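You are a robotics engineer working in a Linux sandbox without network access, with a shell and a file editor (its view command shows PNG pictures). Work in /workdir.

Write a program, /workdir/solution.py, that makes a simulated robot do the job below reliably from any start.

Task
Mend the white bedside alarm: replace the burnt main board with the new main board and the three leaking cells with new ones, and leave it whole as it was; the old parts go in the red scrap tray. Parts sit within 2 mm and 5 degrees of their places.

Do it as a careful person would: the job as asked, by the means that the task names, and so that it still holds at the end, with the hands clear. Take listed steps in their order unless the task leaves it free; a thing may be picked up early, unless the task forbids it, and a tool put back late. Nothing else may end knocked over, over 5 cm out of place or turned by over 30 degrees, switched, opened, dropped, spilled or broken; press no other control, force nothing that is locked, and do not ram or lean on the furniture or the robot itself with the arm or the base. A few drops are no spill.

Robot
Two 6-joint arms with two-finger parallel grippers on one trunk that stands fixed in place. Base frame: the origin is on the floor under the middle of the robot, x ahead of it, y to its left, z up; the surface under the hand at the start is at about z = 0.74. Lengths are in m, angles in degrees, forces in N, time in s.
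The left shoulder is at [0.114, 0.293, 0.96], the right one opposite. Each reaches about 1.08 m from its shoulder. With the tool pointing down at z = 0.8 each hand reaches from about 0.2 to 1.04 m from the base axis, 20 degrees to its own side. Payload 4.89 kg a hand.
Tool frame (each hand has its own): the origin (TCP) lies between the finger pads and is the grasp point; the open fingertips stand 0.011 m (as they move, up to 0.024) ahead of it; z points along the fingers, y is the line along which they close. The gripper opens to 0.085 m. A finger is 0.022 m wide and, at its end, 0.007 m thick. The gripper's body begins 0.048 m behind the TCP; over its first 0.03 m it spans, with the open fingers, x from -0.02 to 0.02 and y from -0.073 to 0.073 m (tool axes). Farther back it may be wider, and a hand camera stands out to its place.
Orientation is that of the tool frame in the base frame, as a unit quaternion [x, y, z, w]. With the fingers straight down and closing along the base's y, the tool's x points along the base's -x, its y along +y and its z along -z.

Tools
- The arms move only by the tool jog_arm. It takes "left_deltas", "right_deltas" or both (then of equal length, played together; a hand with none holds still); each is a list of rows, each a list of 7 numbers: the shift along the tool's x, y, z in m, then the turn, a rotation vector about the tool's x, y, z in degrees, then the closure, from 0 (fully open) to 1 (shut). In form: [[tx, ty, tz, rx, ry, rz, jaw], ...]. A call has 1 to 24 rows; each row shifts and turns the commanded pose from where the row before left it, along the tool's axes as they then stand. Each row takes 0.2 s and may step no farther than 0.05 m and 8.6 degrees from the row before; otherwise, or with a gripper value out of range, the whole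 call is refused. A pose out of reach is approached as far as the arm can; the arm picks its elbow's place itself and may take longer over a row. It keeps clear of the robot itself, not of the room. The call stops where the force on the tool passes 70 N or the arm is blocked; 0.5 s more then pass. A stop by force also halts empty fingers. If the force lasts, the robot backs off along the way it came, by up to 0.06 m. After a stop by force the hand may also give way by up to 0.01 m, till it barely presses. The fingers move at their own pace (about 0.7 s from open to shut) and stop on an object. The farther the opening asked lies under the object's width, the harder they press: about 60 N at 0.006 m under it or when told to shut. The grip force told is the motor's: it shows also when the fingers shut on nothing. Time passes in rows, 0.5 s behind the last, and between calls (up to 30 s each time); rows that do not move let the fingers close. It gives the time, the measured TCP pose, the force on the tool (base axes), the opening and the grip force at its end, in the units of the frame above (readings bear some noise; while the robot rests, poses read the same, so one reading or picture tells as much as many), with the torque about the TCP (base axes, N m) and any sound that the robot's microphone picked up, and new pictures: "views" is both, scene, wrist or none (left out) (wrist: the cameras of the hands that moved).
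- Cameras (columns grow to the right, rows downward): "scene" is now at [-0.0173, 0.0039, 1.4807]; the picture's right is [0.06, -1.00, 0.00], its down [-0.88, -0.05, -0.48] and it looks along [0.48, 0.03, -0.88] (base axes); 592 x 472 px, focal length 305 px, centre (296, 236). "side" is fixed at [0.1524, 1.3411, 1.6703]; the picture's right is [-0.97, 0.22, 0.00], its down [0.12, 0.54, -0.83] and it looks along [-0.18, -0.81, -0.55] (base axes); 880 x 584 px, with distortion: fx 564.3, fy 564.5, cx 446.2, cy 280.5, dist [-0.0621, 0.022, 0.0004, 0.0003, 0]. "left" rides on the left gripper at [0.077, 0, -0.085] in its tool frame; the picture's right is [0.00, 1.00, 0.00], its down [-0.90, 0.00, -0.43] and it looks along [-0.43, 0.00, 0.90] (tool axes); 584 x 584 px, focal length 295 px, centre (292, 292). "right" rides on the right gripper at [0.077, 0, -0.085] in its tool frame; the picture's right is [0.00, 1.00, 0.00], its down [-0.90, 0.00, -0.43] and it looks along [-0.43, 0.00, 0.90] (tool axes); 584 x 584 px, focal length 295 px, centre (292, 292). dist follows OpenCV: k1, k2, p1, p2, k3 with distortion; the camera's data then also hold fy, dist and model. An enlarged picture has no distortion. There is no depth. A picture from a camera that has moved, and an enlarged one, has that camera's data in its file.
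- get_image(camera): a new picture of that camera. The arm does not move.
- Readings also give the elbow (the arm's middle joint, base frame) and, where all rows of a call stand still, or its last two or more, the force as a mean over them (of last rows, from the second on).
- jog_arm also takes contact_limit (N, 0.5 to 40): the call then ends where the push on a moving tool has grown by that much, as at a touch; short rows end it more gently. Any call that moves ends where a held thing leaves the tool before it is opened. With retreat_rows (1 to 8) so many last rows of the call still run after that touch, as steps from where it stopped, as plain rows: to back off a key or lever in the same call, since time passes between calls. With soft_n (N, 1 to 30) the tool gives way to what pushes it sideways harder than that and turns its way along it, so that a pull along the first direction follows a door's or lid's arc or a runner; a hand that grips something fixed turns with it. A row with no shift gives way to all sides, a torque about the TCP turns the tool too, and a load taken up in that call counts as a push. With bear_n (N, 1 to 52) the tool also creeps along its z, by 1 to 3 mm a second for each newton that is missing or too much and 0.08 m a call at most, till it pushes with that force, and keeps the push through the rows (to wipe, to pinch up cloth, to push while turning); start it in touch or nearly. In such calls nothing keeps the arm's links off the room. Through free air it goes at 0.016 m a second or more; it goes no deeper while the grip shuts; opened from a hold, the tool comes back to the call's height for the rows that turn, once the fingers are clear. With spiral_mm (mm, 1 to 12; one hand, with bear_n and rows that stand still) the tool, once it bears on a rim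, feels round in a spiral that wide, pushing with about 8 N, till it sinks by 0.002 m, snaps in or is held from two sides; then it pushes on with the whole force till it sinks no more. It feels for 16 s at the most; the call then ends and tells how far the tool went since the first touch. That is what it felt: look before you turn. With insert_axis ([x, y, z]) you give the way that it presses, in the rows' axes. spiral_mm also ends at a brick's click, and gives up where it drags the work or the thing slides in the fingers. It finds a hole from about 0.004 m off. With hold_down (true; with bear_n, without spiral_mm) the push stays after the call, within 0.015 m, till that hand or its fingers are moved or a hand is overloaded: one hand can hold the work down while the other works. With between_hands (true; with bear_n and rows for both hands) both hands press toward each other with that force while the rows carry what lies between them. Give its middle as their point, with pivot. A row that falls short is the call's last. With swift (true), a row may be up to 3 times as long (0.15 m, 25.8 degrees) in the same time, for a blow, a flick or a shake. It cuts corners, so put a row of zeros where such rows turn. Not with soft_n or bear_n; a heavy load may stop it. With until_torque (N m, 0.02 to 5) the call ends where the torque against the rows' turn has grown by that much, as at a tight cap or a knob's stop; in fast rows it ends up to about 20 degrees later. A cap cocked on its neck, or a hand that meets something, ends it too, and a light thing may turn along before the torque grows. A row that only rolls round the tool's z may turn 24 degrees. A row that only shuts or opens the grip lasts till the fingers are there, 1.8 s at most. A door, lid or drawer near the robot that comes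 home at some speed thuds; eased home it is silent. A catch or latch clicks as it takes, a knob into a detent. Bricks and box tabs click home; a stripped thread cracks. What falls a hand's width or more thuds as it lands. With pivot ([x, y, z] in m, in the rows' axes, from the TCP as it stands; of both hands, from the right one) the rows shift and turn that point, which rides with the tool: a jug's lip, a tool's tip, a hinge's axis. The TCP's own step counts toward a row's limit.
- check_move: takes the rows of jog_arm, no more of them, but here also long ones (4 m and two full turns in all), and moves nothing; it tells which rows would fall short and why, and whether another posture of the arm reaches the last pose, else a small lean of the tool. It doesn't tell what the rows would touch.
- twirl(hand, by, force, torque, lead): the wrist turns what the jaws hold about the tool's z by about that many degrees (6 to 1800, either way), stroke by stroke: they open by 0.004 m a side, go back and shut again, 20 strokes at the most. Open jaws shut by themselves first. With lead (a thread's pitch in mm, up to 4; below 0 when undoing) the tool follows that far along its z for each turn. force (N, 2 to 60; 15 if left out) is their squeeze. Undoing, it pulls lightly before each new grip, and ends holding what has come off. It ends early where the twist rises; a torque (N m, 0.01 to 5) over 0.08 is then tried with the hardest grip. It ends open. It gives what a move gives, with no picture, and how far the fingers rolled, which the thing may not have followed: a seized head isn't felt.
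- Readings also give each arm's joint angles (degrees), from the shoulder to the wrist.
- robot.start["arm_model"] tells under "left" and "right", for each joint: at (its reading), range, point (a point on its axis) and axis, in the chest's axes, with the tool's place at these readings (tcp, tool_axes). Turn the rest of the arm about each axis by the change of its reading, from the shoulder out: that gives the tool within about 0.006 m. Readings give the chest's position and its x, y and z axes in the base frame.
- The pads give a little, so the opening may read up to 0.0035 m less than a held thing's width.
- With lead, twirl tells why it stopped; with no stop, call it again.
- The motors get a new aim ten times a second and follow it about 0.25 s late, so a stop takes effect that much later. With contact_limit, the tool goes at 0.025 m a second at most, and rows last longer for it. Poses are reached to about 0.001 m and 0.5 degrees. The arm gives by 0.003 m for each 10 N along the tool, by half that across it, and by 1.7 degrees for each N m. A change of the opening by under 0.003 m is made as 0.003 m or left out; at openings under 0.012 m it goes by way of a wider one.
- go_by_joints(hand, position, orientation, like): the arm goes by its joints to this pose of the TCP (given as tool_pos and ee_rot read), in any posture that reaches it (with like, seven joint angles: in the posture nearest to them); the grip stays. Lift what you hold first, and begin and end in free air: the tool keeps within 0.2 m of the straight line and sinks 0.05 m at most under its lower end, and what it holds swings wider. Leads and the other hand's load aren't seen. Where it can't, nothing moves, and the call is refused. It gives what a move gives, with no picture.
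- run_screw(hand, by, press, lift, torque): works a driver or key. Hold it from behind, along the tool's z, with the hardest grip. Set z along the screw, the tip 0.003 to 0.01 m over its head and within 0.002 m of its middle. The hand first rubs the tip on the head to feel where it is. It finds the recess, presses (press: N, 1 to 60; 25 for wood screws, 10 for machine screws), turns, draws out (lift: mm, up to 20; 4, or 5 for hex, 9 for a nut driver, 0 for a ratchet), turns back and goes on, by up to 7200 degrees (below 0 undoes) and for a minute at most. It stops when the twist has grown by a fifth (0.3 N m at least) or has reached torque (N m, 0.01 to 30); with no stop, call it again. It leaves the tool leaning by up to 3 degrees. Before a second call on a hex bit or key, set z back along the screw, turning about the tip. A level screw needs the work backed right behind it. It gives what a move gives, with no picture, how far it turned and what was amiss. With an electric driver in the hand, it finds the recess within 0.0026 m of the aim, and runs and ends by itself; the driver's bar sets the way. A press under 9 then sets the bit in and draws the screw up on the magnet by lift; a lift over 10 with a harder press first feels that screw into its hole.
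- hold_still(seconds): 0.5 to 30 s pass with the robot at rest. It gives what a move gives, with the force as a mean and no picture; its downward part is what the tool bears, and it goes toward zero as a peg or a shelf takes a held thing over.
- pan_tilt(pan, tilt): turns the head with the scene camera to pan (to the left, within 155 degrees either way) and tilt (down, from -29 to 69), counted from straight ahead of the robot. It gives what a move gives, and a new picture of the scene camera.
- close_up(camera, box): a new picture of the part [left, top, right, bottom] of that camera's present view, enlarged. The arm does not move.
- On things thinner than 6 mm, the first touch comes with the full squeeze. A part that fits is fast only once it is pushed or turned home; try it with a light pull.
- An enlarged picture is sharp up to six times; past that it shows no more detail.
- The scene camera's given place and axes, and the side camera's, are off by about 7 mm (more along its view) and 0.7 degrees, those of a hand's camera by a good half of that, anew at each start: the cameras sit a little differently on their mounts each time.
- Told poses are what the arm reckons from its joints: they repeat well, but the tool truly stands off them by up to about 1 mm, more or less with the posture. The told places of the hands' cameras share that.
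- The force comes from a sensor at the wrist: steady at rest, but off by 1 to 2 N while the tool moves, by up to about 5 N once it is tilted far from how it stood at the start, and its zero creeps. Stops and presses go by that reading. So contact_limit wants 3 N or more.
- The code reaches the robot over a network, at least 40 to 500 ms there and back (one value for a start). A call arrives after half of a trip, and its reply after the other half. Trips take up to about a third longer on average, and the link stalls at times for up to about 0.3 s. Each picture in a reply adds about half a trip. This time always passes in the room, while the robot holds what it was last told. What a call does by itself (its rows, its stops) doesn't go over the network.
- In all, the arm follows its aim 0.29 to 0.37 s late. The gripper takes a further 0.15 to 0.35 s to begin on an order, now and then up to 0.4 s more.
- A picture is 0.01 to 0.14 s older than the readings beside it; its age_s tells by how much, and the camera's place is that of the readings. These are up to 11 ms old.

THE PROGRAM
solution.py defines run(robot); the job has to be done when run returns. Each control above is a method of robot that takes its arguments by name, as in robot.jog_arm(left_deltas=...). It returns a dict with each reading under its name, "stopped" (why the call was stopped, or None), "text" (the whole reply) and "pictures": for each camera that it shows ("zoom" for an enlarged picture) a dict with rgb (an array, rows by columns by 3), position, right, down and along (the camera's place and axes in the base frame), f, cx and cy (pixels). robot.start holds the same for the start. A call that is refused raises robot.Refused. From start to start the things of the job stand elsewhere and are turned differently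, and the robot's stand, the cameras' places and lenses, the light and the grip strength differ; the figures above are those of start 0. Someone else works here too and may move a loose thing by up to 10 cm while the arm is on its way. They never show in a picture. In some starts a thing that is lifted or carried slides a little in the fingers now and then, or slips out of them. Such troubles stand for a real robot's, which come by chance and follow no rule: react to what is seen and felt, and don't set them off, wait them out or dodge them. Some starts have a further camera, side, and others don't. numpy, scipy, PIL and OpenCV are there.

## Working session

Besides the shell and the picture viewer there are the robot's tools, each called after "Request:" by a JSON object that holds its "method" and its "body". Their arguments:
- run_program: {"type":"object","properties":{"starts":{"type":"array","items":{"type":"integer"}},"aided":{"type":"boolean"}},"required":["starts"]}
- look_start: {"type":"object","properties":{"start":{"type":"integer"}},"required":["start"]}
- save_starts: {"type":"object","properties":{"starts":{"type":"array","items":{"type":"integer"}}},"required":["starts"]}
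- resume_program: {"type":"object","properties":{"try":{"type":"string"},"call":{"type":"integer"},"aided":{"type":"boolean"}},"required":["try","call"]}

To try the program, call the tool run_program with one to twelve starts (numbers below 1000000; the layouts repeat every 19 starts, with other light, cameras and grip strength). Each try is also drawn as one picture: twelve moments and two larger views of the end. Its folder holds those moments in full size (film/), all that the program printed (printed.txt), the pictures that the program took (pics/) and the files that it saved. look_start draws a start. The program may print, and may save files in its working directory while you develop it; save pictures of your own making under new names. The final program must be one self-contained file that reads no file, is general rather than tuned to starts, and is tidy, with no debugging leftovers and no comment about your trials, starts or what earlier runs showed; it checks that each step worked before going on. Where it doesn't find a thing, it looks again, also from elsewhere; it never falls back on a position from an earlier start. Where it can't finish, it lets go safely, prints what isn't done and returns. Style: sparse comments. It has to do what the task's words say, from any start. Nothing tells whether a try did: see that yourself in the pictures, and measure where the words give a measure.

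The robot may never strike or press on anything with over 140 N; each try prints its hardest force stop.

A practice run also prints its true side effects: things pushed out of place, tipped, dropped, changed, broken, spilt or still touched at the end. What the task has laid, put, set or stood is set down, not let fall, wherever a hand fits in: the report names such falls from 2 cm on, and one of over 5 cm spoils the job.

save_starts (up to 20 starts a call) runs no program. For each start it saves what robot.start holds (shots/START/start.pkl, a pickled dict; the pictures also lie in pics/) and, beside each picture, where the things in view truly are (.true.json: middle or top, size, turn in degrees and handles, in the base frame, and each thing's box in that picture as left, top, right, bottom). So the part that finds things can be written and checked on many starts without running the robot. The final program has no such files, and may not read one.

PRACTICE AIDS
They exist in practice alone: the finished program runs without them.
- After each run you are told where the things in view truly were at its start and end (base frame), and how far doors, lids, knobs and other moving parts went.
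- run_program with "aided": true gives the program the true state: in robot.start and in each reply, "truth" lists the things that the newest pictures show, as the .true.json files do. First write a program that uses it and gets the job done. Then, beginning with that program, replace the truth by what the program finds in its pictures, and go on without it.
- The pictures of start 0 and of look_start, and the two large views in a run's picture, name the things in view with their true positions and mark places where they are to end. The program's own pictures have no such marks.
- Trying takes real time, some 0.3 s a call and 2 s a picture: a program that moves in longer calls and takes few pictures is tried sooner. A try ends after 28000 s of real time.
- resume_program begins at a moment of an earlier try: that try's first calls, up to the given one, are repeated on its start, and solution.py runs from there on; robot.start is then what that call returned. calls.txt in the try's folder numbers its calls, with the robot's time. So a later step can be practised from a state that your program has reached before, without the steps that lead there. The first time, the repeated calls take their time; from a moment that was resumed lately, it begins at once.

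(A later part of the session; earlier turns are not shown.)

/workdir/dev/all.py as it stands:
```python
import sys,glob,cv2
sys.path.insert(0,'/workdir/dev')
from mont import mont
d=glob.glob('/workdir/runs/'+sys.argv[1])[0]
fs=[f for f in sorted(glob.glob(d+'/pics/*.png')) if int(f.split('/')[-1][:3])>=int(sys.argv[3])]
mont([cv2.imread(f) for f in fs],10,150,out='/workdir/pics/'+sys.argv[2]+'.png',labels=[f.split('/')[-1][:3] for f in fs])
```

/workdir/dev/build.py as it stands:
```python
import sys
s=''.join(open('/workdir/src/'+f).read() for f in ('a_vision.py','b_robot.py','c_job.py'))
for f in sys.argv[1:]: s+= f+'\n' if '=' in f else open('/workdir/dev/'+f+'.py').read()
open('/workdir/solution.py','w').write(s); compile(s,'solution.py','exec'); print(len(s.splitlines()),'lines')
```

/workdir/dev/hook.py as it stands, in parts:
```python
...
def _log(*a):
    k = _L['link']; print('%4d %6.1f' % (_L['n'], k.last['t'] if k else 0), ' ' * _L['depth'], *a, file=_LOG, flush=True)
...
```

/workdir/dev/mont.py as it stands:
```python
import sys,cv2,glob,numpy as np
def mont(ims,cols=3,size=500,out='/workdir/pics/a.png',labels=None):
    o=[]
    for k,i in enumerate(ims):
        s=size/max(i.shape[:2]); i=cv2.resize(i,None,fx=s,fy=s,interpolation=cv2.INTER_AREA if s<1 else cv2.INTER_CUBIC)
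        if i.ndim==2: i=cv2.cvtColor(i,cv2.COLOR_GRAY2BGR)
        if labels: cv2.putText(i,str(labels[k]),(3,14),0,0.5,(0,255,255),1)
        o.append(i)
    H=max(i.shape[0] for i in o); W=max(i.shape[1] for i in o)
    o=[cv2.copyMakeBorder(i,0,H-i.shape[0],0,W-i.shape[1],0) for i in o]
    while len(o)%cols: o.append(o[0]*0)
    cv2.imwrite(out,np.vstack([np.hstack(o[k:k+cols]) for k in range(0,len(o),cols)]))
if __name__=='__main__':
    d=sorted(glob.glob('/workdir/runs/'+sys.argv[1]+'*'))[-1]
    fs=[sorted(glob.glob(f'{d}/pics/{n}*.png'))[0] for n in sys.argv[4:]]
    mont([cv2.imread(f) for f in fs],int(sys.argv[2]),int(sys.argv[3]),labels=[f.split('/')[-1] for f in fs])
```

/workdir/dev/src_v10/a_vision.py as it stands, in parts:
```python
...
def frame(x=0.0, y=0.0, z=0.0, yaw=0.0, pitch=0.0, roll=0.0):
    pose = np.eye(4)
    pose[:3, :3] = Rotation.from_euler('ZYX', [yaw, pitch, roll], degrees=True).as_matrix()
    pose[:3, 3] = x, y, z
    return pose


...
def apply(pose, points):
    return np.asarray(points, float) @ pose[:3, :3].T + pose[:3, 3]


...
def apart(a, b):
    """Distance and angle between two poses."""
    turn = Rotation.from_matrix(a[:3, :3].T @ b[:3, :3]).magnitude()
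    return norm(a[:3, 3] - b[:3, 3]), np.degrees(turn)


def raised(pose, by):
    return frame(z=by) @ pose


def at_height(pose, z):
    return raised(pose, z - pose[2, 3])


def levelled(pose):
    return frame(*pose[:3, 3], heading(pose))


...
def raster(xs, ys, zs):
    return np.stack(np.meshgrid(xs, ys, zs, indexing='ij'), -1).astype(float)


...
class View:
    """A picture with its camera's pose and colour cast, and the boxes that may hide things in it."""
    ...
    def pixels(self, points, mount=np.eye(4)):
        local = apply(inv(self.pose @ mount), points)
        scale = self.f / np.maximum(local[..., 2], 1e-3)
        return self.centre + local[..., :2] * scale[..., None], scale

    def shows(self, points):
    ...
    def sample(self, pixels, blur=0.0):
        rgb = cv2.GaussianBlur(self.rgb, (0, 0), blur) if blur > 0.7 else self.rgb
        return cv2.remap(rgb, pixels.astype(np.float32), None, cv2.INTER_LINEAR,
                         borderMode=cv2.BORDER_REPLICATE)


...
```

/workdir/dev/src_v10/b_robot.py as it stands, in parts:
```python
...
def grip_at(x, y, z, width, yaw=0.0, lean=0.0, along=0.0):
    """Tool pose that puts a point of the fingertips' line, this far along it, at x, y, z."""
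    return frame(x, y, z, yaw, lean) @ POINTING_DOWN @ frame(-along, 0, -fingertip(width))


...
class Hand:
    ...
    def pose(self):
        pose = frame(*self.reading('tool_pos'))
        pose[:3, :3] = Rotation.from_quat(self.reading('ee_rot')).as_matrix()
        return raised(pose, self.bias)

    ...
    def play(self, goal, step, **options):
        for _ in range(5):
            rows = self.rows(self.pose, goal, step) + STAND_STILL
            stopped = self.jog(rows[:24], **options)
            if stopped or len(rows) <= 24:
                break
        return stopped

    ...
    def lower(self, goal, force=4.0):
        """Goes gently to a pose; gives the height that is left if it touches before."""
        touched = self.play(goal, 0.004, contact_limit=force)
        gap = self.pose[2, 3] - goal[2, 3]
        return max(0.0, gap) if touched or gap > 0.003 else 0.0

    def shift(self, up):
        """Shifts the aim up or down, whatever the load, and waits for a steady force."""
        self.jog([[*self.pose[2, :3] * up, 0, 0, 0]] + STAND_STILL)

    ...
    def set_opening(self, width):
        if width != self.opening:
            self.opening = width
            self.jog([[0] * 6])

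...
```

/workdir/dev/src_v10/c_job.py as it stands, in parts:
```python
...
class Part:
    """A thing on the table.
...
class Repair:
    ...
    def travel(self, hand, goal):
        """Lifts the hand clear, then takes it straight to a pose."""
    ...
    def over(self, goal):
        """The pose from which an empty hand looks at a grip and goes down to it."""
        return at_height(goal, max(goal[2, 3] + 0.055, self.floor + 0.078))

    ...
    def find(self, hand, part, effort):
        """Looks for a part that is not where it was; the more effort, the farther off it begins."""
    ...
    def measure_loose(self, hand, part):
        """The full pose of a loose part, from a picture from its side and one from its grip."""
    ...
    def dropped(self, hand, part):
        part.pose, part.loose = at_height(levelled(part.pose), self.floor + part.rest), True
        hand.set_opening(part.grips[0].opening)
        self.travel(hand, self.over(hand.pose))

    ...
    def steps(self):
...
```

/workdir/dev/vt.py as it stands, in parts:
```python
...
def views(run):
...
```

View /workdir/runs/057_start269/film.png

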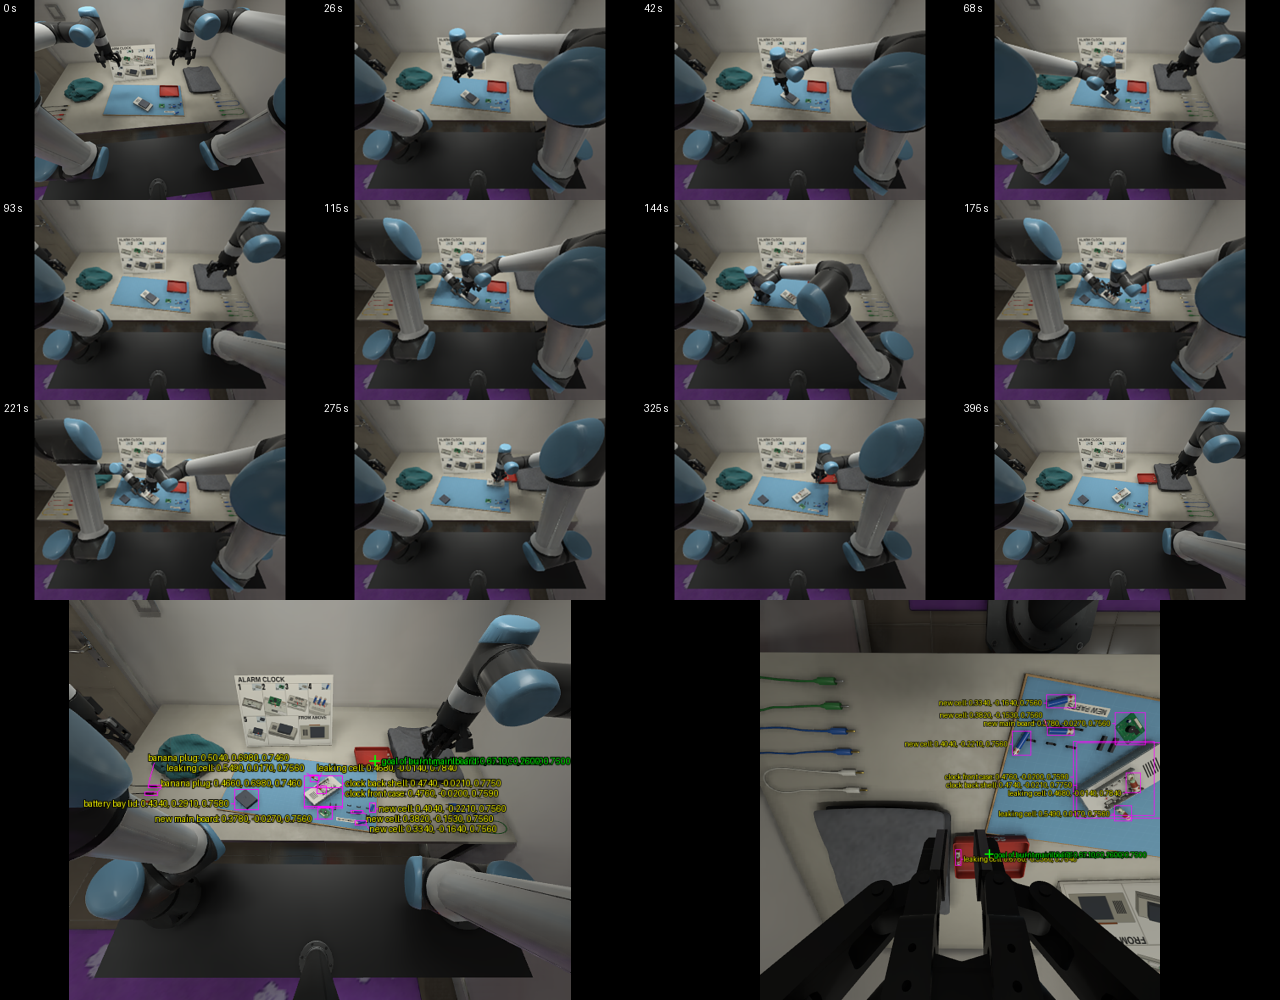

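View /workdir/pics/a.png

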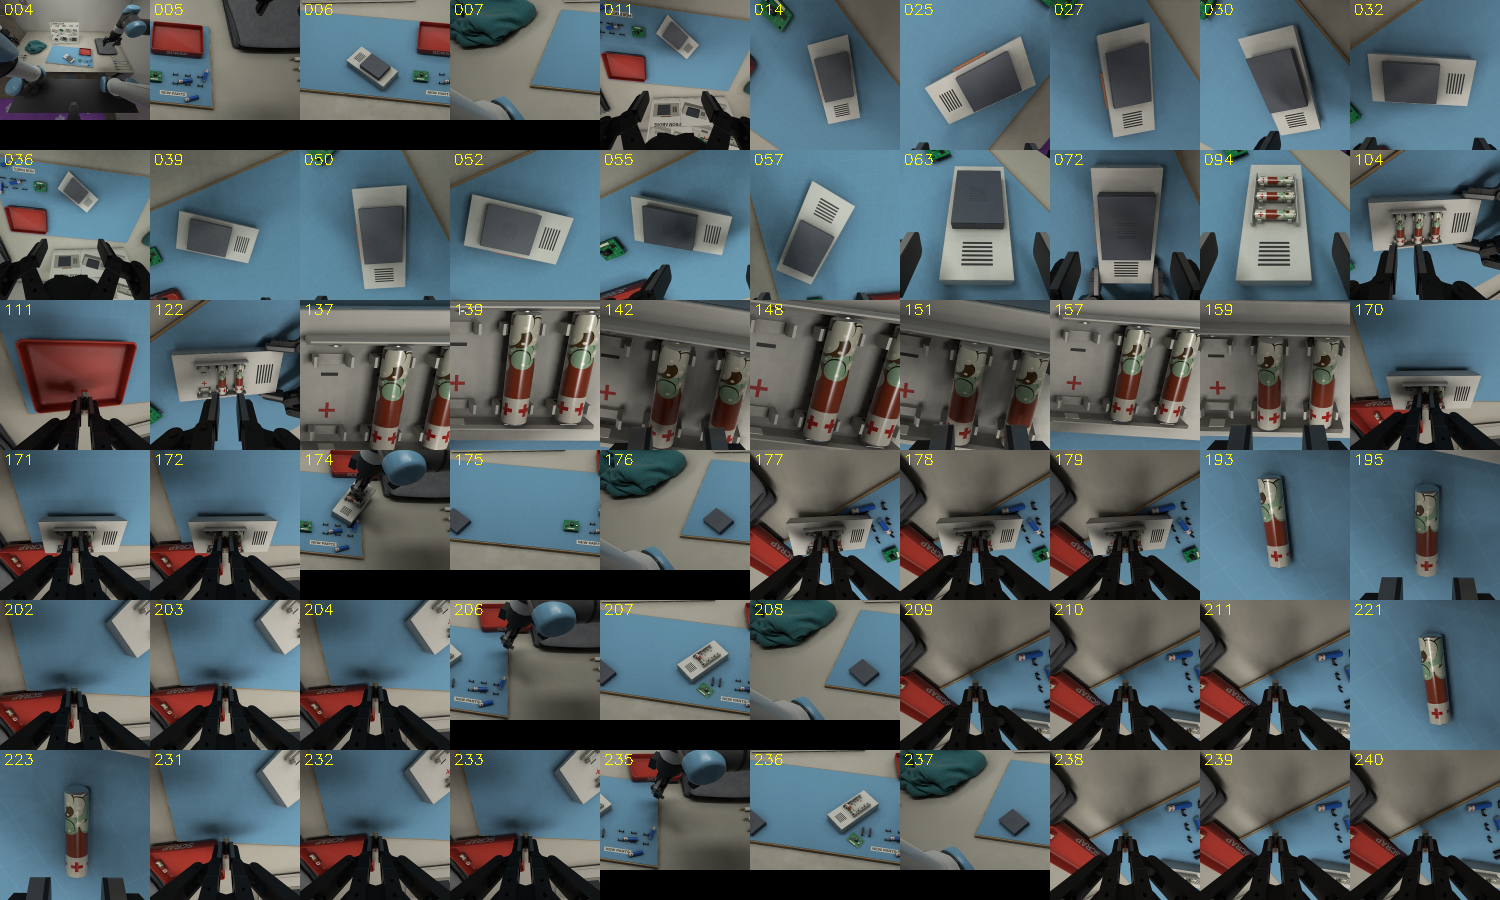

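```bash
cd /workdir
cat dev/hook.py; python3 dev/build.py hook; python3 dev/all.py 057_start231 a 280
```

```text
# ---- DEV HOOK (not part of the final program)
import time as _time, pickle as _pickle
_L = {'link': None, 'truth': [], 'depth': 0, 'n': 0}
_LOG = open('log.txt', 'w')
def _p(T): return '(%.4f %.4f %.4f y%.1f p%.1f)' % (*T[:3, 3], heading(T), -np.degrees(np.arcsin(np.clip(T[2, 0], -1, 1))))
def _log(*a):
    k = _L['link']; print('%4d %6.1f' % (_L['n'], k.last['t'] if k else 0), ' ' * _L['depth'], *a, file=_LOG, flush=True)
def _name(shape): return next((k for k, v in globals().items() if v is shape), 'shape')
_call = Link.call
def _c(self, tool, **a):
    _L['link'] = self; _L['n'] += 1; r = _call(self, tool, **a)
    if r.get('truth'): _L['truth'] = r['truth']
    h = [x for x in r['text'].splitlines() if 'heard' in x]
    if h or r.get('stopped'): _log('!', h or '', (r.get('stopped') or '').replace('the force on the tool changed by as much as was asked', 'TOUCH').split('; the commanded')[0][:150])
    return r
Link.call = _c
def _near(P):
    ts = [t for t in _L['truth'] if any(k in t['name'] for k in ('cell', 'clock', 'main', 'lid', 'red scrap'))]
    if not ts: return ''
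    t = min(ts, key=lambda t: norm(np.array(t.get('centre') or t['top']) - P[:3, 3] - [0, 0, .005]))
    return '~ %s %s %s %s' % (t['name'], t.get('centre') or t['top'], t.get('yaw'), t.get('tilt'))
_search, _fit = search, fit
def search(shape, views, guess, radius, turn=180):
    r = _search(shape, views, guess, radius, turn); _log('search', _name(shape), 'r', radius, _p(r[0]), '%.2f' % r[1]); return r
_fits = []
def fit(shape, views, pose, *a, **k):
    r = _fit(shape, views, pose, *a, **k); _fits.append((shape, r)); return r
def _flush():
    if _fits:
        s, r = max(_fits, key=lambda f: f[1][1]); _log('fit', _name(s), _p(r[0]), '%.2f/%.2f' % (r[1], _fits[-1][1][1]), _near(r[0])); _fits.clear()
def _wrap(cls, name, after=None, enter=True):
    f = getattr(cls, name)
    def g(self, *a, **k):
        _flush()
        if enter: _log('>', name, *[x.name if hasattr(x, 'name') else x for x in a if hasattr(x, 'name') or isinstance(x, (str, int))])
        _L['depth'] += 1
        try: r = f(self, *a, **k)
        except Trouble as e: _log('EXC', name, e); raise
        finally: _flush(); _L['depth'] -= 1
        if after: _log('=', name, after(self, r, *a))
        return r
    setattr(cls, name, g)
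def _h(h): return '%s %s F%s w%.4f' % (h.name, _p(h.pose), h.reading('force'), h.width)
for _n in ('survey', 'find', 'pick_up', 'pull_out', 'put_in', 'dropped', 'finish', 'hold_clock', 'part_shell', 'press_on_top'): _wrap(Repair, _n)
_wrap(Repair, 'spot', lambda s, r, h, p, *a: '%s %s %s' % (h.name, p.name, r is not None), False)
_wrap(Repair, 'measure_loose', lambda s, r, h, p: _p(p.pose), False)
_wrap(Repair, 'calibrate', lambda s, r, h: 'floor %.4f bias %.4f mount %s %s clock %s' % (s.floor, h.bias, (h.mount[:3, 3] * 1e3).round(2), Rotation.from_matrix(h.mount[:3, :3]).as_rotvec(degrees=True).round(2), _p(s.clock.pose)))
_fif = fit_in_fingers
def fit_in_fingers(shape, view, pose):
    _flush(); r = _fif(shape, view, pose); _fits.clear(); _log('held sunk %.1f %.2f' % (r[0] * 1e3, r[1]), 'at', _p(pose), _near(pose)); return r
_wrap(Repair, 'sunk_in_fingers', lambda s, r: 'SLID' if r > SLIDE else 'no', False)
_wrap(Repair, 'comes_free', lambda s, r, h, z: '%s %.1f' % (r, norm(h.force - z)), False)
_wrap(Repair, 'balance_colours', lambda s, r, h: '%s %s' % (h.name, h.cast.round(2)), False)
_wrap(Repair, 'held_squarely', lambda s, r: '%s %s' % (r, _mm(inv(s.right.part.grips[0].pose) @ inv(s.right.held))), False)
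def _mm(T): return '[%.1f %.1f %.1f y%.1f]' % (*T[:3, 3] * 1e3, heading(T))
_wrap(Repair, 'press_home', lambda s, r, g, *a: '%s off %s' % (r, ((s.right.pose - g)[:3, 3] * 1e3).round(1)), False)
_wrap(Repair, 'free_place', lambda s, r, *a: _p(r), False)
_wrap(Repair, 'transfer')
_wrap(Hand, 'settle', lambda s, r, g: 'off %s %.2f' % (((s.pose - g)[:3, 3] * 1e3).round(1), apart(s.pose, g)[1]), False)
_wrap(Hand, 'lower', lambda s, r, g, *a: 'gap %.1f side %s %s' % (r * 1e3, ((s.pose - g)[:2, 3] * 1e3).round(1), _h(s)), False)
_wrap(Hand, 'squeeze', lambda s, r, w: '%s %s' % (r, _h(s)), False)
_wrap(Hand, 'shift', lambda s, r, u: '%.1f z%.4f F%s' % (u * 1e3, s.pose[2, 3], s.reading('force')), False)

class _Pk(_pickle.Pickler):
    def persistent_id(self, o):
        if o is _L['link'].robot: return 'robot'
        if isinstance(o, (type, Shape, Cylinder, Grip)) or (isinstance(o, list) and o and isinstance(o[0], Grip)):
            return next((k for k, v in globals().items() if v is o and not k.startswith('_')), None)
def _load(f, robot):
    u = _pickle.Unpickler(open(f, 'rb')); u.persistent_load = lambda k: robot if k == 'robot' else globals()[k]; return u.load()
_VIEWS = []
_photo = Hand.photo
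def _ph(self, points=None):
    v = _photo(self, points)
    _VIEWS.append((_L['n'], self.name, v.pose, v.blinds[:], self.pose, self.held if self.part else None, _L['truth'])); return v
Hand.photo = _ph
RESUME = None
def run(robot):
    if RESUME:
        repair, k0, _L['n'] = _load(RESUME, robot); _L['link'] = repair.link; repair.link.last = robot.start
    if RESUME:
        for p in repair.parts: p.__dict__.setdefault('shunned', [])
        for h in (repair.left, repair.right): h.__dict__.setdefault('cast', np.array(globals().get('CAST', (0, 0))))
    else: repair, k0 = Repair(robot), 0
    steps = repair.steps()
    k, setbacks = k0, 0
    try:
        while k < len(steps) and setbacks < 3 and k <= globals().get('LAST', 99):
            if _L['link'] and not setbacks:
                with open('ck%02d.pkl' % k, 'wb') as f: _Pk(f).dump((repair, k, _L['n']))
            try: _log('STEP', k, steps[k][0]); steps[k][1](); k += 1; setbacks = 0
            except Trouble as trouble:
                print(f'Could not {steps[k][0]}: {trouble}.'); setbacks += 1; repair.withdraw()
    finally: _pickle.dump(_VIEWS, open('views.pkl', 'wb'))
    repair.withdraw(); print('mended' if k == len(steps) else 'NOT DONE')
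    print('calls', _L['n'], 't', repair.link.last['t'])
_wrap(Repair, 'pull', lambda s, r: '%s %s | %s' % (r, _h(s.left), _h(s.right)))
_wrap(Repair, 'pull_apart', lambda s, r, *a: '%s %s | %s' % (r, _h(s.left), _h(s.right)))
1750 lines
```

Request:
{"method": "run_program", "body": {"starts": [269], "aided": true}}

```text
start 269: the program ran to its end; ended at 1009 s after 519 calls; force stops 0; side effects: none; picture: runs/058_start269/film.png
truly, at the start (base frame, m): clock front case middle [0.451, 0.073, 0.759], turned -128.0 degrees; new main board middle [0.426, -0.076, 0.764], turned -96.0 degrees; clock back shell middle [0.45, 0.075, 0.775], turned -128.0 degrees; new cell middle [0.41, -0.17, 0.756], turned 8.0 degrees; new cell middle [0.351, -0.183, 0.756], turned 17.0 degrees; new cell middle [0.431, -0.235, 0.756], turned -114.0 degrees; battery bay lid middle [0.441, 0.064, 0.785], turned -128.0 degrees; red scrap tray top [0.568, -0.157, 0.755], turned -96.0 degrees; scrap tray middle [0.568, -0.157, 0.764], turned -96.0 degrees; leaflet middle [0.852, 0.146, 0.873], turned -88.0 degrees; project board middle [0.515, 0.055, 0.75], turned -96.0 degrees; teal t-shirt middle [0.644, 0.587, 0.776], its own corners (two of the hem, then the upper outer ends) [[0.589, 0.542, 0.741], [0.626, 0.658, 0.741], [0.567, 0.587, 0.744], [0.668, 0.507, 0.741]], the middle of its top edge [0.603, 0.507, 0.762], 14% lying open
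truly, at the end (base frame, m): clock front case middle [0.46, 0.079, 0.759], turned -127.0 degrees; new main board middle [0.472, 0.098, 0.767], turned -127.0 degrees; clock back shell middle [0.459, 0.08, 0.775], turned -127.0 degrees; new cell middle [0.45, 0.069, 0.784], turned -127.0 degrees; new cell middle [0.436, 0.05, 0.784], turned -128.0 degrees; new cell middle [0.465, 0.088, 0.784], turned -127.0 degrees; battery bay lid middle [0.45, 0.069, 0.785], turned -127.0 degrees; burnt main board middle [0.564, -0.204, 0.76], turned 175.0 degrees; leaking cell middle [0.571, -0.152, 0.76], turned -96.0 degrees; leaking cell middle [0.574, -0.128, 0.76], turned -97.0 degrees; leaking cell middle [0.576, -0.102, 0.76], turned -96.0 degrees; red scrap tray top [0.569, -0.158, 0.755], turned -96.0 degrees; banana plug middle [0.424, 0.698, 0.746], turned 180.0 degrees; banana plug middle [0.386, 0.698, 0.746], turned -180.0 degrees; banana plug middle [0.466, 0.698, 0.746], turned 180.0 degrees; banana plug middle [0.344, 0.698, 0.746], turned 180.0 degrees
mended
calls 519 t 1008.6
```

```bash
cd /workdir && awk '/STEP 3/,/STEP 4/' runs/058_start269/log.txt | cut -c1-190 | head -60
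```

```text
  93  198.4  STEP 3 scrap old cell 2
  93  198.4  > pull_out old cell 2
  93  198.4   > hold_clock
  94  199.9   = shift -6.6 z0.7710 F[-1.0, -0.7, 27.1]
  97  203.5    search OPEN_BAY r 0.015 (0.4521 0.0765 0.7503 y-128.1 p0.0) 0.62
  97  203.5    fit OPEN_BAY (0.4528 0.0765 0.7500 y-127.9 p-0.0) 0.99/0.47 ~ clock front case [0.455, 0.074, 0.759] -128.0 0
  97  203.5   = spot right clock True
  98  208.4   = lower gap 0.0 side [-0.2 -0. ] right (0.4414 0.0629 0.8038 y141.9 p-0.1) F[-0.4, 0.1, -0.1] w0.0169
  98  208.4   = settle off [-0.2 -0.   0.4] 0.19
  99  209.9   = squeeze True right (0.4413 0.0631 0.8042 y141.9 p0.0) F[1.2, 1.2, 0.0] w0.0104
  99  209.9   > pull
 100  212.2    ! ['heard: pop'] 
 100  212.2   = pull True left (0.4957 0.1287 0.7711 y-127.7 p-60.6) F[0.8, -0.6, 25.8] w0.0699 | right (0.4412 0.0627 0.8131 y141.9 p-0.1) F[-0.3, -0.5, -0.6] w0.0104
 101  213.9  > transfer right old cell 2
 103  216.6    search TRAY r 0.015 (0.5675 -0.1558 0.7510 y-96.3 p0.0) 0.57
 103  216.6   = spot right scrap tray True
 105  222.3    !  stopped in row 13 (right hand): TOUCH
 105  222.3   = lower gap 11.0 side [0.7 0.7] right (0.5707 -0.1290 0.7801 y173.5 p0.1) F[-0.2, -0.2, 1.2] w0.0104
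 108  227.3  STEP 4 scrap old cell 3
```

```bash
cd /workdir && python3 - <<'E'
s=open('dev/hook.py').read()
s=s.replace("    steps = repair.steps()\n    k, setbacks","    globals().get('PRE', lambda r: 0)(repair)\n    steps = repair.steps()\n    k, setbacks")
open('dev/hook.py','w').write(s)
E
cat > dev/pre269.py <<'E'
RESUME='/workdir/runs/058_start269/ck03.pkl'
LAST=3
def PRE(r):
    c=r.old_cells[1]; c.fitted=False; c.pose=r.clock.pose@c.seat; r.right.opening=0.0; r.link.heard='pop'
    _log('truth',[(t['name'],t.get('centre'),t.get('tilt')) for t in r.link.robot.start.get('truth',[]) if 'leak' in t['name']])
    r.dropped(r.right,c)
E
python3 dev/build.py hook pre269
```

```text
1757 lines
```

Request:
{"method": "resume_program", "body": {"try": "057_start269", "call": 101, "aided": true}}

```text
start 269: the program ran to its end; ended at 434 s after 117 calls; force stops 0; side effects: none; picture: runs/059_start269/film.png
truly, at the start (base frame, m): clock front case middle [0.451, 0.073, 0.759], turned -128.0 degrees; new main board middle [0.426, -0.076, 0.764], turned -96.0 degrees; clock back shell middle [0.45, 0.075, 0.775], turned -128.0 degrees; new cell middle [0.41, -0.17, 0.756], turned 8.0 degrees; new cell middle [0.351, -0.183, 0.756], turned 17.0 degrees; new cell middle [0.431, -0.235, 0.756], turned -114.0 degrees; battery bay lid middle [0.441, 0.064, 0.785], turned -128.0 degrees; red scrap tray top [0.568, -0.157, 0.755], turned -96.0 degrees; scrap tray middle [0.568, -0.157, 0.764], turned -96.0 degrees; leaflet middle [0.852, 0.146, 0.873], turned -88.0 degrees; project board middle [0.515, 0.055, 0.75], turned -96.0 degrees; teal t-shirt middle [0.644, 0.587, 0.776], its own corners (two of the hem, then the upper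 outer ends) [[0.589, 0.542, 0.741], [0.626, 0.658, 0.741], [0.567, 0.587, 0.744], [0.668, 0.507, 0.741]], the middle of its top edge [0.603, 0.507, 0.762], 14% lying open
truly, at the end (base frame, m): clock front case middle [0.475, -0.069, 0.765], turned 3.0 degrees; new main board middle [0.385, -0.074, 0.76], turned -57.0 degrees; clock back shell middle [0.476, -0.071, 0.78], turned 3.0 degrees; new cell middle [0.411, -0.17, 0.756], turned 8.0 degrees; new cell middle [0.351, -0.183, 0.756], turned 17.0 degrees; new cell middle [0.431, -0.235, 0.756], turned -114.0 degrees; battery bay lid middle [0.438, 0.278, 0.758], turned -128.0 degrees; leaking cell middle [0.467, -0.071, 0.79], turned 3.0 degrees; leaking cell middle [0.644, 0.058, 0.756], turned -38.0 degrees; leaking cell middle [0.691, -0.171, 0.756], turned 95.0 degrees; red scrap tray top [0.67, -0.245, 0.752], turned -107.0 degrees; banana plug middle [0.424, 0.698, 0.746], turned 180.0 degrees; banana plug middle [0.386, 0.698, 0.746], turned -180.0 degrees; banana plug middle [0.466, 0.698, 0.746], turned 180.0 degrees; banana plug middle [0.344, 0.698, 0.746], turned 180.0 degrees; banana plug middle [0.504, 0.698, 0.746], turned 180.0 degrees
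Could not scrap old cell 2: the scrap tray is not to be found.
While withdrawing: the old cell 2 cannot be set down
Could not scrap old cell 2: the scrap tray is not to be found.
Could not scrap old cell 2: the scrap tray is not to be found.
NOT DONE
calls 210 t 433.5
```

```bash
cd /workdir && cut -c1-200 runs/059_start269/log.txt | grep -v "search\|= spot" | head -42
```

```text
  93  216.5  truth []
  93  216.5  > dropped right old cell 2
  96  221.4  STEP 3 scrap old cell 2
  96  221.4  > pull_out old cell 2
  96  221.4  > transfer right old cell 2
  96  221.4   > pick_up right old cell 2
 105  235.0     fit OLD_CELL (0.4539 0.0651 0.7669 y149.3 p-26.0) 0.61/0.48 ~ clock back shell [0.455, 0.075, 0.775] -128.0 0
 105  235.0    = measure_loose (0.4539 0.0651 0.7669 y149.3 p-26.0)
 107  239.8     ! ['heard: snap'] stopped in row 10 (right hand): TOUCH
 107  239.8    = lower gap 26.4 side [ 0.6 -0.4] right (0.4545 0.0647 0.8137 y149.5 p-0.0) F[-0.8, 0.2, 0.1] w0.0169
 113  246.6     fit OLD_CELL (0.4479 0.0631 0.7817 y143.2 p28.1) 0.72/0.64 ~ leaking cell [0.447, 0.064, 0.786] -128.0 7
 113  246.6    = measure_loose (0.4479 0.0631 0.7817 y143.2 p28.1)
 115  252.5     !  stopped in row 16 (right hand): TOUCH
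 115  252.5    = lower gap 3.6 side [0.5 0.1] right (0.4484 0.0632 0.8058 y143.0 p-0.0) F[-0.7, -0.4, 1.1] w0.0169
 116  254.0    = settle off [0.3 0.  0.4] 0.15
 117  255.5    = squeeze True right (0.4482 0.0630 0.8068 y143.0 p-0.0) F[-1.1, -0.5, -0.3] w0.0104
 118  256.9     = shift 4.0 z0.8104 F[-1.0, -0.4, -1.1]
 118  256.9    = comes_free True 1.5
 121  261.6   > find right scrap tray 0
 130  266.3    EXC find the scrap tray is not to be found
 130  266.3   EXC transfer the scrap tray is not to be found
 130  266.3  > transfer right old cell 2
 130  266.3   = free_place (0.4902 -0.0105 0.7556 y-128.1 p0.0)
 131  273.8   ! ['heard: pop'] 
 132  276.9    !  stopped in row 12 (right hand): TOUCH
 132  276.9   = lower gap 21.0 side [0.6 0.1] right (0.4978 -0.0006 0.7865 y-129.0 p-27.9) F[-1.1, -0.5, 2.1] w0.0099
 133  278.8   = free_place (0.5477 0.0175 0.7556 y-128.1 p0.0)
 135  285.0    !  stopped in row 11 (right hand): TOUCH
 135  285.0   = lower gap 20.8 side [0.8 0.5] right (0.5555 0.0278 0.7863 y-129.2 p-28.4) F[-0.5, 0.2, 2.7] w0.0099
 136  286.9   = free_place (0.5875 0.0477 0.7556 y-128.1 p0.0)
 138  293.2    !  stopped in row 12 (right hand): TOUCH
 138  293.2   = lower gap 20.7 side [1.  0.2] right (0.5956 0.0577 0.7862 y-128.7 p-28.2) F[-0.5, -0.4, 0.9] w0.0099
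 139  295.1   = free_place (0.4080 0.1939 0.7556 y-128.1 p0.0)
 141  302.3    !  stopped in row 12 (right hand): TOUCH
 141  302.3   = lower gap 20.8 side [-0.2 -0.1] right (0.4148 0.2036 0.7863 y-129.0 p-27.8) F[-0.4, -1.0, 1.7] w0.0099
 142  304.1   = free_place (0.5987 -0.0066 0.7556 y-128.1 p0.0)
 144  311.6    !  stopped in row 12 (right hand): TOUCH
 144  311.6   = lower gap 20.7 side [0.2 0.3] right (0.6059 0.0035 0.7862 y-129.0 p-28.1) F[-0.4, 0.2, 1.5] w0.0099
 145  313.4   = free_place (0.6118 0.0976 0.7556 y-122.2 p0.0)
 147  320.2    !  stopped in row 12 (right hand): TOUCH
 147  320.2   = lower gap 20.5 side [-0.8 -0.3] right (0.6170 0.1077 0.7860 y-122.8 p-28.1) F[-0.5, -1.0, 0.7] w0.0099
 148  322.1   EXC transfer the old cell 2 cannot be set down
```

```bash
cd /workdir
grep -c "press_home False" runs/05[34]*/log.txt | grep -v ":0"; grep -h "press_home" runs/04[2-9]*/log.txt runs/05[34]*/log.txt | awk '{print $5}' | sort | uniq -c
```

```text
runs/054_start127/log.txt:1
     30 False
    296 True
```

View /workdir/pics/a.png

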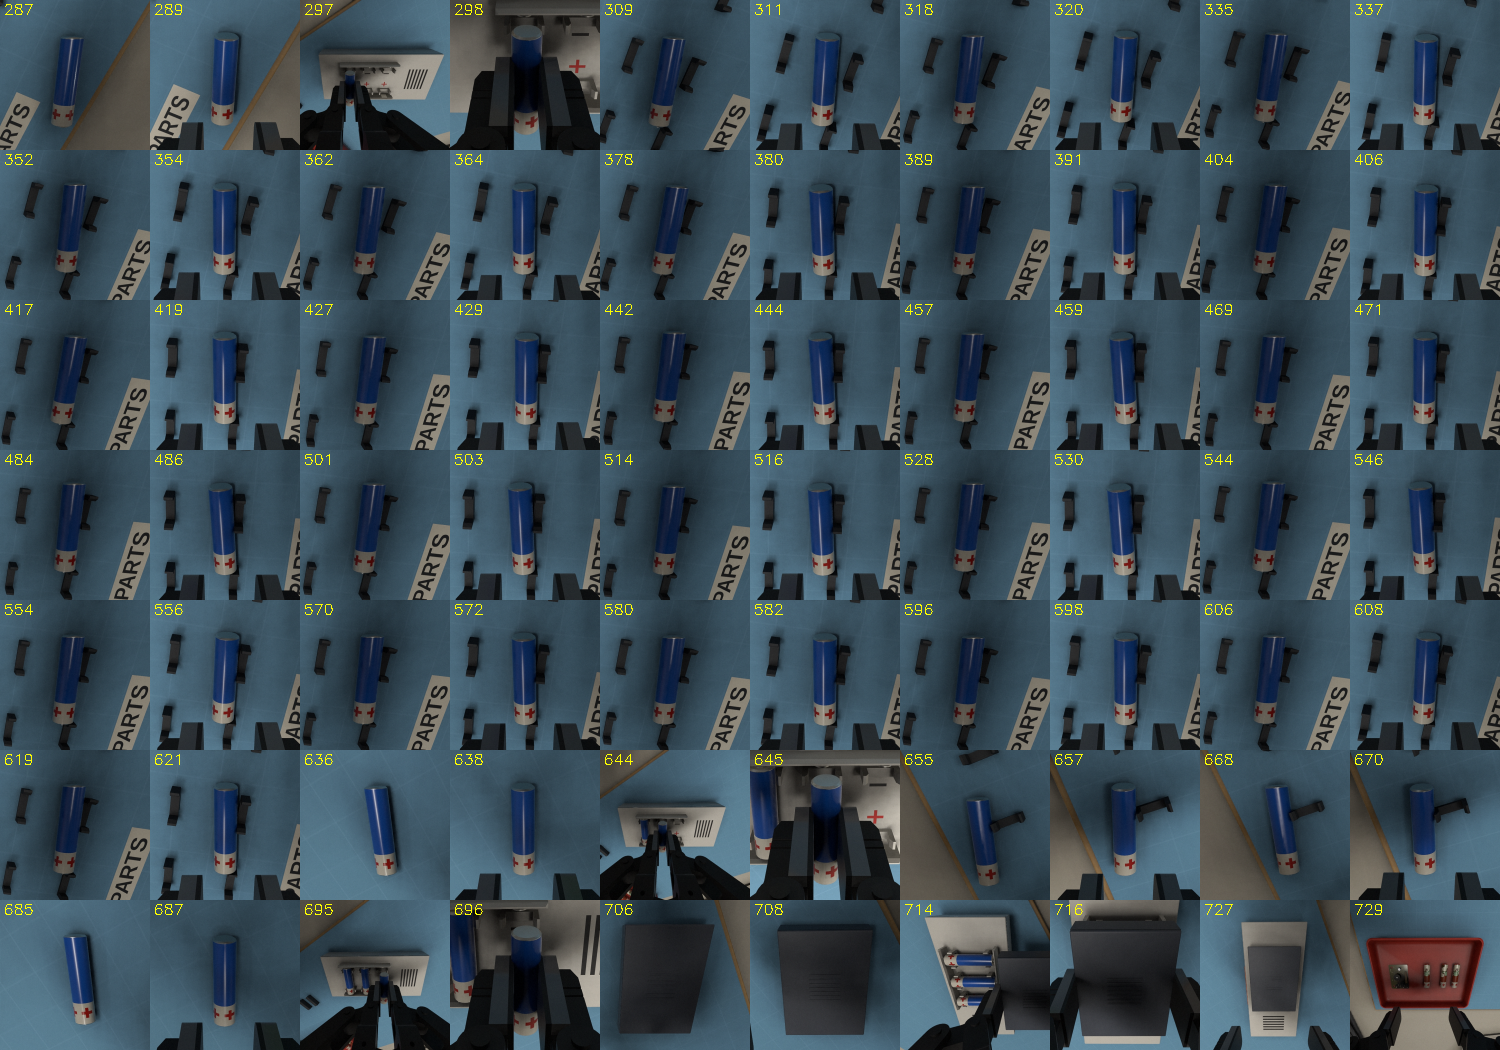

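```bash
cd /workdir; awk '/STEP 10/,/STEP 11/' runs/058_start269/log.txt | grep "measure_loose\|= lower\|squeeze\|comes_free" | cut -c1-150 | head -48; cat dev/lib.py
```

```text
 309  623.3    = measure_loose (0.4098 -0.1699 0.7558 y-82.4 p-0.0)
 311  629.1    = lower gap 7.9 side [-0.4 -0.1] right (0.4094 -0.1700 0.7841 y-82.6 p-0.3) F[-1.1, 0.3, 1.5] w0.0169
 317  636.5    = measure_loose (0.4098 -0.1698 0.7556 y-82.4 p-0.0)
 320  646.5    = lower gap 0.0 side [ 0.7 -0.1] right (0.4180 -0.1689 0.7731 y7.5 p0.2) F[-1.0, -0.2, 0.9] w0.0528
 322  649.5    = squeeze True right (0.4157 -0.1662 0.7749 y6.1 p-0.1) F[-5.1, 9.2, 3.6] w0.0460
 327  658.5    = comes_free False 1.2
 332  665.9    = measure_loose (0.4106 -0.1690 0.7556 y-84.0 p-0.0)
 335  675.9    = lower gap 0.6 side [0.7 0.1] right (0.4039 -0.1697 0.7744 y6.1 p0.1) F[-0.7, 0.3, 0.5] w0.0533
 337  683.3    = squeeze True right (0.4028 -0.1685 0.7759 y5.8 p0.1) F[-1.2, 3.5, 1.0] w0.0463
 342  691.4    = comes_free False 1.4
 347  698.9    = measure_loose (0.4102 -0.1691 0.7557 y-83.3 p-0.0)
 350  705.7    = lower gap 8.0 side [ 0.1 -0.4] right (0.4121 -0.1854 0.7842 y-83.2 p0.1) F[-0.8, 0.3, 1.0] w0.0135
 357  714.7    = measure_loose (0.4102 -0.1691 0.7557 y-83.2 p-0.0)
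 360  722.0    = lower gap 6.8 side [-0.1  0.3] right (0.4082 -0.1529 0.7830 y-83.0 p-0.0) F[-0.6, -0.1, -0.8] w0.0135
 367  730.9    = measure_loose (0.4102 -0.1690 0.7556 y-82.9 p-0.0)
 370  738.3    = lower gap 7.8 side [0.9 0.5] right (0.4143 -0.1943 0.7839 y-83.0 p0.1) F[-0.8, -0.4, 1.4] w0.0135
 377  747.4    = measure_loose (0.4103 -0.1690 0.7557 y-83.2 p-0.0)
 380  754.9    = lower gap 6.6 side [-0.2 -0.1] right (0.4070 -0.1433 0.7827 y-83.5 p0.0) F[-1.3, -0.4, -0.6] w0.0140
 387  763.7    = measure_loose (0.4103 -0.1689 0.7558 y-83.2 p-0.0)
 390  771.0    = lower gap 5.9 side [-0.7 -0.6] right (0.4101 -0.1736 0.7844 y-82.8 p20.3) F[-0.4, 0.0, 1.5] w0.0169
 397  779.4    = measure_loose (0.4102 -0.1691 0.7557 y-83.0 p-0.0)
 400  786.6    = lower gap 6.0 side [-1.2 -0.3] right (0.4085 -0.1653 0.7844 y-83.1 p-20.0) F[-0.8, 0.0, 1.4] w0.0169
 407  795.2    = measure_loose (0.4102 -0.1692 0.7557 y-83.2 p-0.0)
 410  805.5    = lower gap 0.0 side [ 0.4 -0.3] right (0.4139 -0.1691 0.7759 y5.3 p20.2) F[-1.2, 0.8, 1.2] w0.0515
 411  811.4    = squeeze True right (0.4147 -0.1681 0.7782 y5.1 p20.0) F[0.3, 4.8, 4.5] w0.0445
 412  812.9    = comes_free True 3.6
 415  821.8    = lower gap 12.9 side [ 0.6 -0.5] right (0.5143 0.0013 0.7789 y-38.8 p20.0) F[-0.5, 0.6, 1.2] w0.0437
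 423  834.9    = measure_loose (0.5107 0.0043 0.7556 y-126.9 p-0.0)
 424  839.5    = lower gap 0.0 side [ 0. -0.] right (0.5107 0.0043 0.7757 y-126.7 p0.0) F[-0.7, -0.1, 0.1] w0.0172
 425  841.0    = squeeze True right (0.5107 0.0043 0.7757 y-126.7 p0.0) F[-0.5, 0.1, 0.0] w0.0099
 426  842.5    = comes_free True 0.8
 432  852.3    = lower gap 4.9 side [ 0.4 -0.2] right (0.4496 0.0697 0.8083 y142.9 p0.2) F[-0.4, 0.3, 0.7] w0.0099
import pickle, json, glob, sys
src=''.join(open('/workdir/src/'+f).read() for f in ('a_vision.py','b_robot.py','c_job.py'))
exec(src)
def starts():
    for k in range(19):
        d = pickle.load(open(f'/workdir/shots/{k}/start.pkl', 'rb')); T = {}
        for f in glob.glob(f'/workdir/shots/{k}/pics/*.true.json'):
            for t in json.load(open(f))['things']: T[(t['name'], str(t.get('centre')))] = t
        yield k, d, list(T.values())
```

```bash
cd /workdir/dev && cat > h1.py <<'E'
from lib import *
import PIL.Image
d='/workdir/runs/058_start269'
V=pickle.load(open(d+'/views.pkl','rb'))
fs=sorted(glob.glob(d+'/pics/*_zoom.png')+glob.glob(d+'/pics/*_right.png')+glob.glob(d+'/pics/*_left.png'))
def load(v):
    best=None
    for f in fs:
        j=json.load(open(f[:-4]+'.json'))
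        if 'position' in j and norm(np.array(j['position'])-v[2][:3,3])<0.008 and abs(int(f.split('/')[-1][:3])-v[0]*1.13)<30:
            e=norm(np.array(j['position'])-v[2][:3,3])+1e-3*abs(int(f.split('/')[-1][:3])-v[0]-46)
            if best is None or e<best[0]: best=e,f,j
    _,f,j=best; j['rgb']=np.array(PIL.Image.open(f).convert('RGB')); w=View(j,v[3]); w.pose=v[2]; print(v[0],f); return w
vs=[load(v) for v in V if 305<=v[0]<=309]
cell=frame(0.4098,-0.1699,0.7558,-82.4); out=[]
t=np.arange(-0.04,0.04,0.0002)
for w in vs:
    pts=apply(at_height(cell,0.7505),raster(t[::-1],t[::-1],0)[:,:,0])
    im=w.sample(w.pixels(pts)[0])*2.0; im[~w.shows(pts)]=255; im[::50]*=0.8; im[:,::50]*=0.8; out.append(np.clip(im,0,255))
    print(apply(inv(cell),w.pose[:3,3]))
cv2.imwrite('/workdir/pics/a.png',np.hstack(out)[...,::-1])
E
python3 h1.py
```

```text
307 /workdir/runs/058_start269/pics/352_zoom.png
309 /workdir/runs/058_start269/pics/354_zoom.png
[0.04373979 0.04297649 0.15878278]
[0.08115415 0.00514458 0.15899154][ WARN:0@0.497] global loadsave.cpp:1063 imwrite_ Unsupported depth image for selected encoder is fallbacked to CV_8U.
```

View /workdir/pics/a.png

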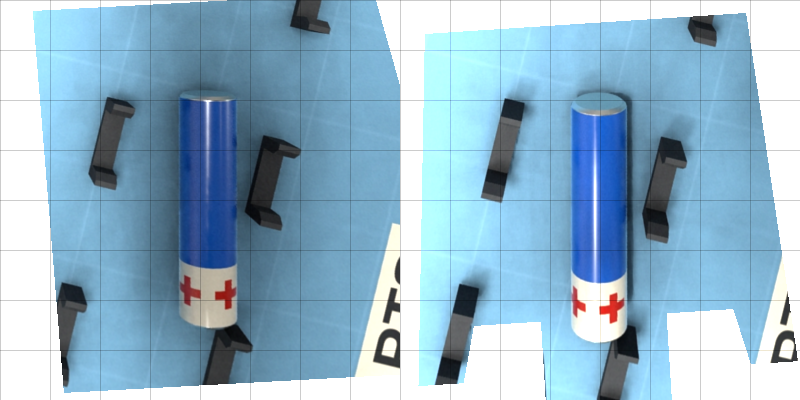

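```bash
cd /workdir
grep "STEP 10" runs/058_start269/log.txt; cat > dev/pre_drag.py <<'E'
RESUME='/workdir/runs/058_start269/ck10.pkl'
LAST=0
def PRE(r):
    h,c=r.right,r.new_cells[1]
    h.set_opening(0.017); r.measure_loose(h,c)
    for opening,sign in ((0.006,1),(0.006,-1),(0.0,1),(0.0,1)):
        h.set_opening(opening)
        top=levelled(c.pose)@grip_at(0,0,0.004,opening)
        r.travel(h,r.over(top)); z=h.force
        h.lower(raised(top,-0.003))
        _log('touch z',h.pose[2,3]-top[2,3],h.force-z)
        h.shift(-0.001)
        goal=frame(*(c.pose[:2,0]*0.03*sign))@h.pose
        s=h.play(goal,0.004,contact_limit=8)
        _log('drag',s,apart(goal,h.pose),h.force-z)
        r.travel(h,r.over(h.pose)); before=c.pose
        c.pose=c.pose@frame(0.02*sign)
        h.set_opening(0.017); r.measure_loose(h,c); _log('MOVED',_mm(inv(before)@c.pose))
E
python3 dev/build.py hook pre_drag
```

```text
 304  615.2  STEP 10 fit new cell 2
1769 lines
```

Request:
{"method": "resume_program", "body": {"try": "058_start269", "call": 304, "aided": true}}

```text
start 269: the program ran to its end; ended at 717 s after 62 calls; force stops 0; side effects: none; picture: runs/060_start269/film.png
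truly, at the start (base frame, m): clock front case middle [0.451, 0.073, 0.759], turned -128.0 degrees; new main board middle [0.426, -0.076, 0.764], turned -96.0 degrees; clock back shell middle [0.45, 0.075, 0.775], turned -128.0 degrees; new cell middle [0.41, -0.17, 0.756], turned 8.0 degrees; new cell middle [0.351, -0.183, 0.756], turned 17.0 degrees; new cell middle [0.431, -0.235, 0.756], turned -114.0 degrees; battery bay lid middle [0.441, 0.064, 0.785], turned -128.0 degrees; red scrap tray top [0.568, -0.157, 0.755], turned -96.0 degrees; scrap tray middle [0.568, -0.157, 0.764], turned -96.0 degrees; leaflet middle [0.852, 0.146, 0.873], turned -88.0 degrees; project board middle [0.515, 0.055, 0.75], turned -96.0 degrees; teal t-shirt middle [0.644, 0.587, 0.776], its own corners (two of the hem, then the upper outer ends) [[0.589, 0.542, 0.741], [0.626, 0.658, 0.741], [0.567, 0.587, 0.744], [0.668, 0.507, 0.741]], the middle of its top edge [0.603, 0.507, 0.762], 14% lying open
truly, at the end (base frame, m): clock front case middle [0.461, 0.08, 0.759], turned -127.0 degrees; new main board middle [0.473, 0.098, 0.767], turned -127.0 degrees; clock back shell middle [0.459, 0.081, 0.775], turned -127.0 degrees; new cell middle [0.411, -0.175, 0.756], turned 6.0 degrees; new cell middle [0.436, 0.05, 0.784], turned -128.0 degrees; new cell middle [0.431, -0.235, 0.756], turned -114.0 degrees; battery bay lid middle [0.439, 0.278, 0.758], turned -128.0 degrees; burnt main board middle [0.563, -0.203, 0.76], turned 174.0 degrees; leaking cell middle [0.57, -0.151, 0.76], turned -96.0 degrees; leaking cell middle [0.573, -0.127, 0.76], turned -97.0 degrees; leaking cell middle [0.575, -0.101, 0.76], turned -97.0 degrees; red scrap tray top [0.568, -0.157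, 0.755], turned -96.0 degrees; banana plug middle [0.424, 0.698, 0.746], turned 180.0 degrees; banana plug middle [0.386, 0.698, 0.746], turned -180.0 degrees; banana plug middle [0.466, 0.698, 0.746], turned 180.0 degrees; banana plug middle [0.344, 0.698, 0.746], turned 180.0 degrees
NOT DONE
calls 366 t 716.8
```

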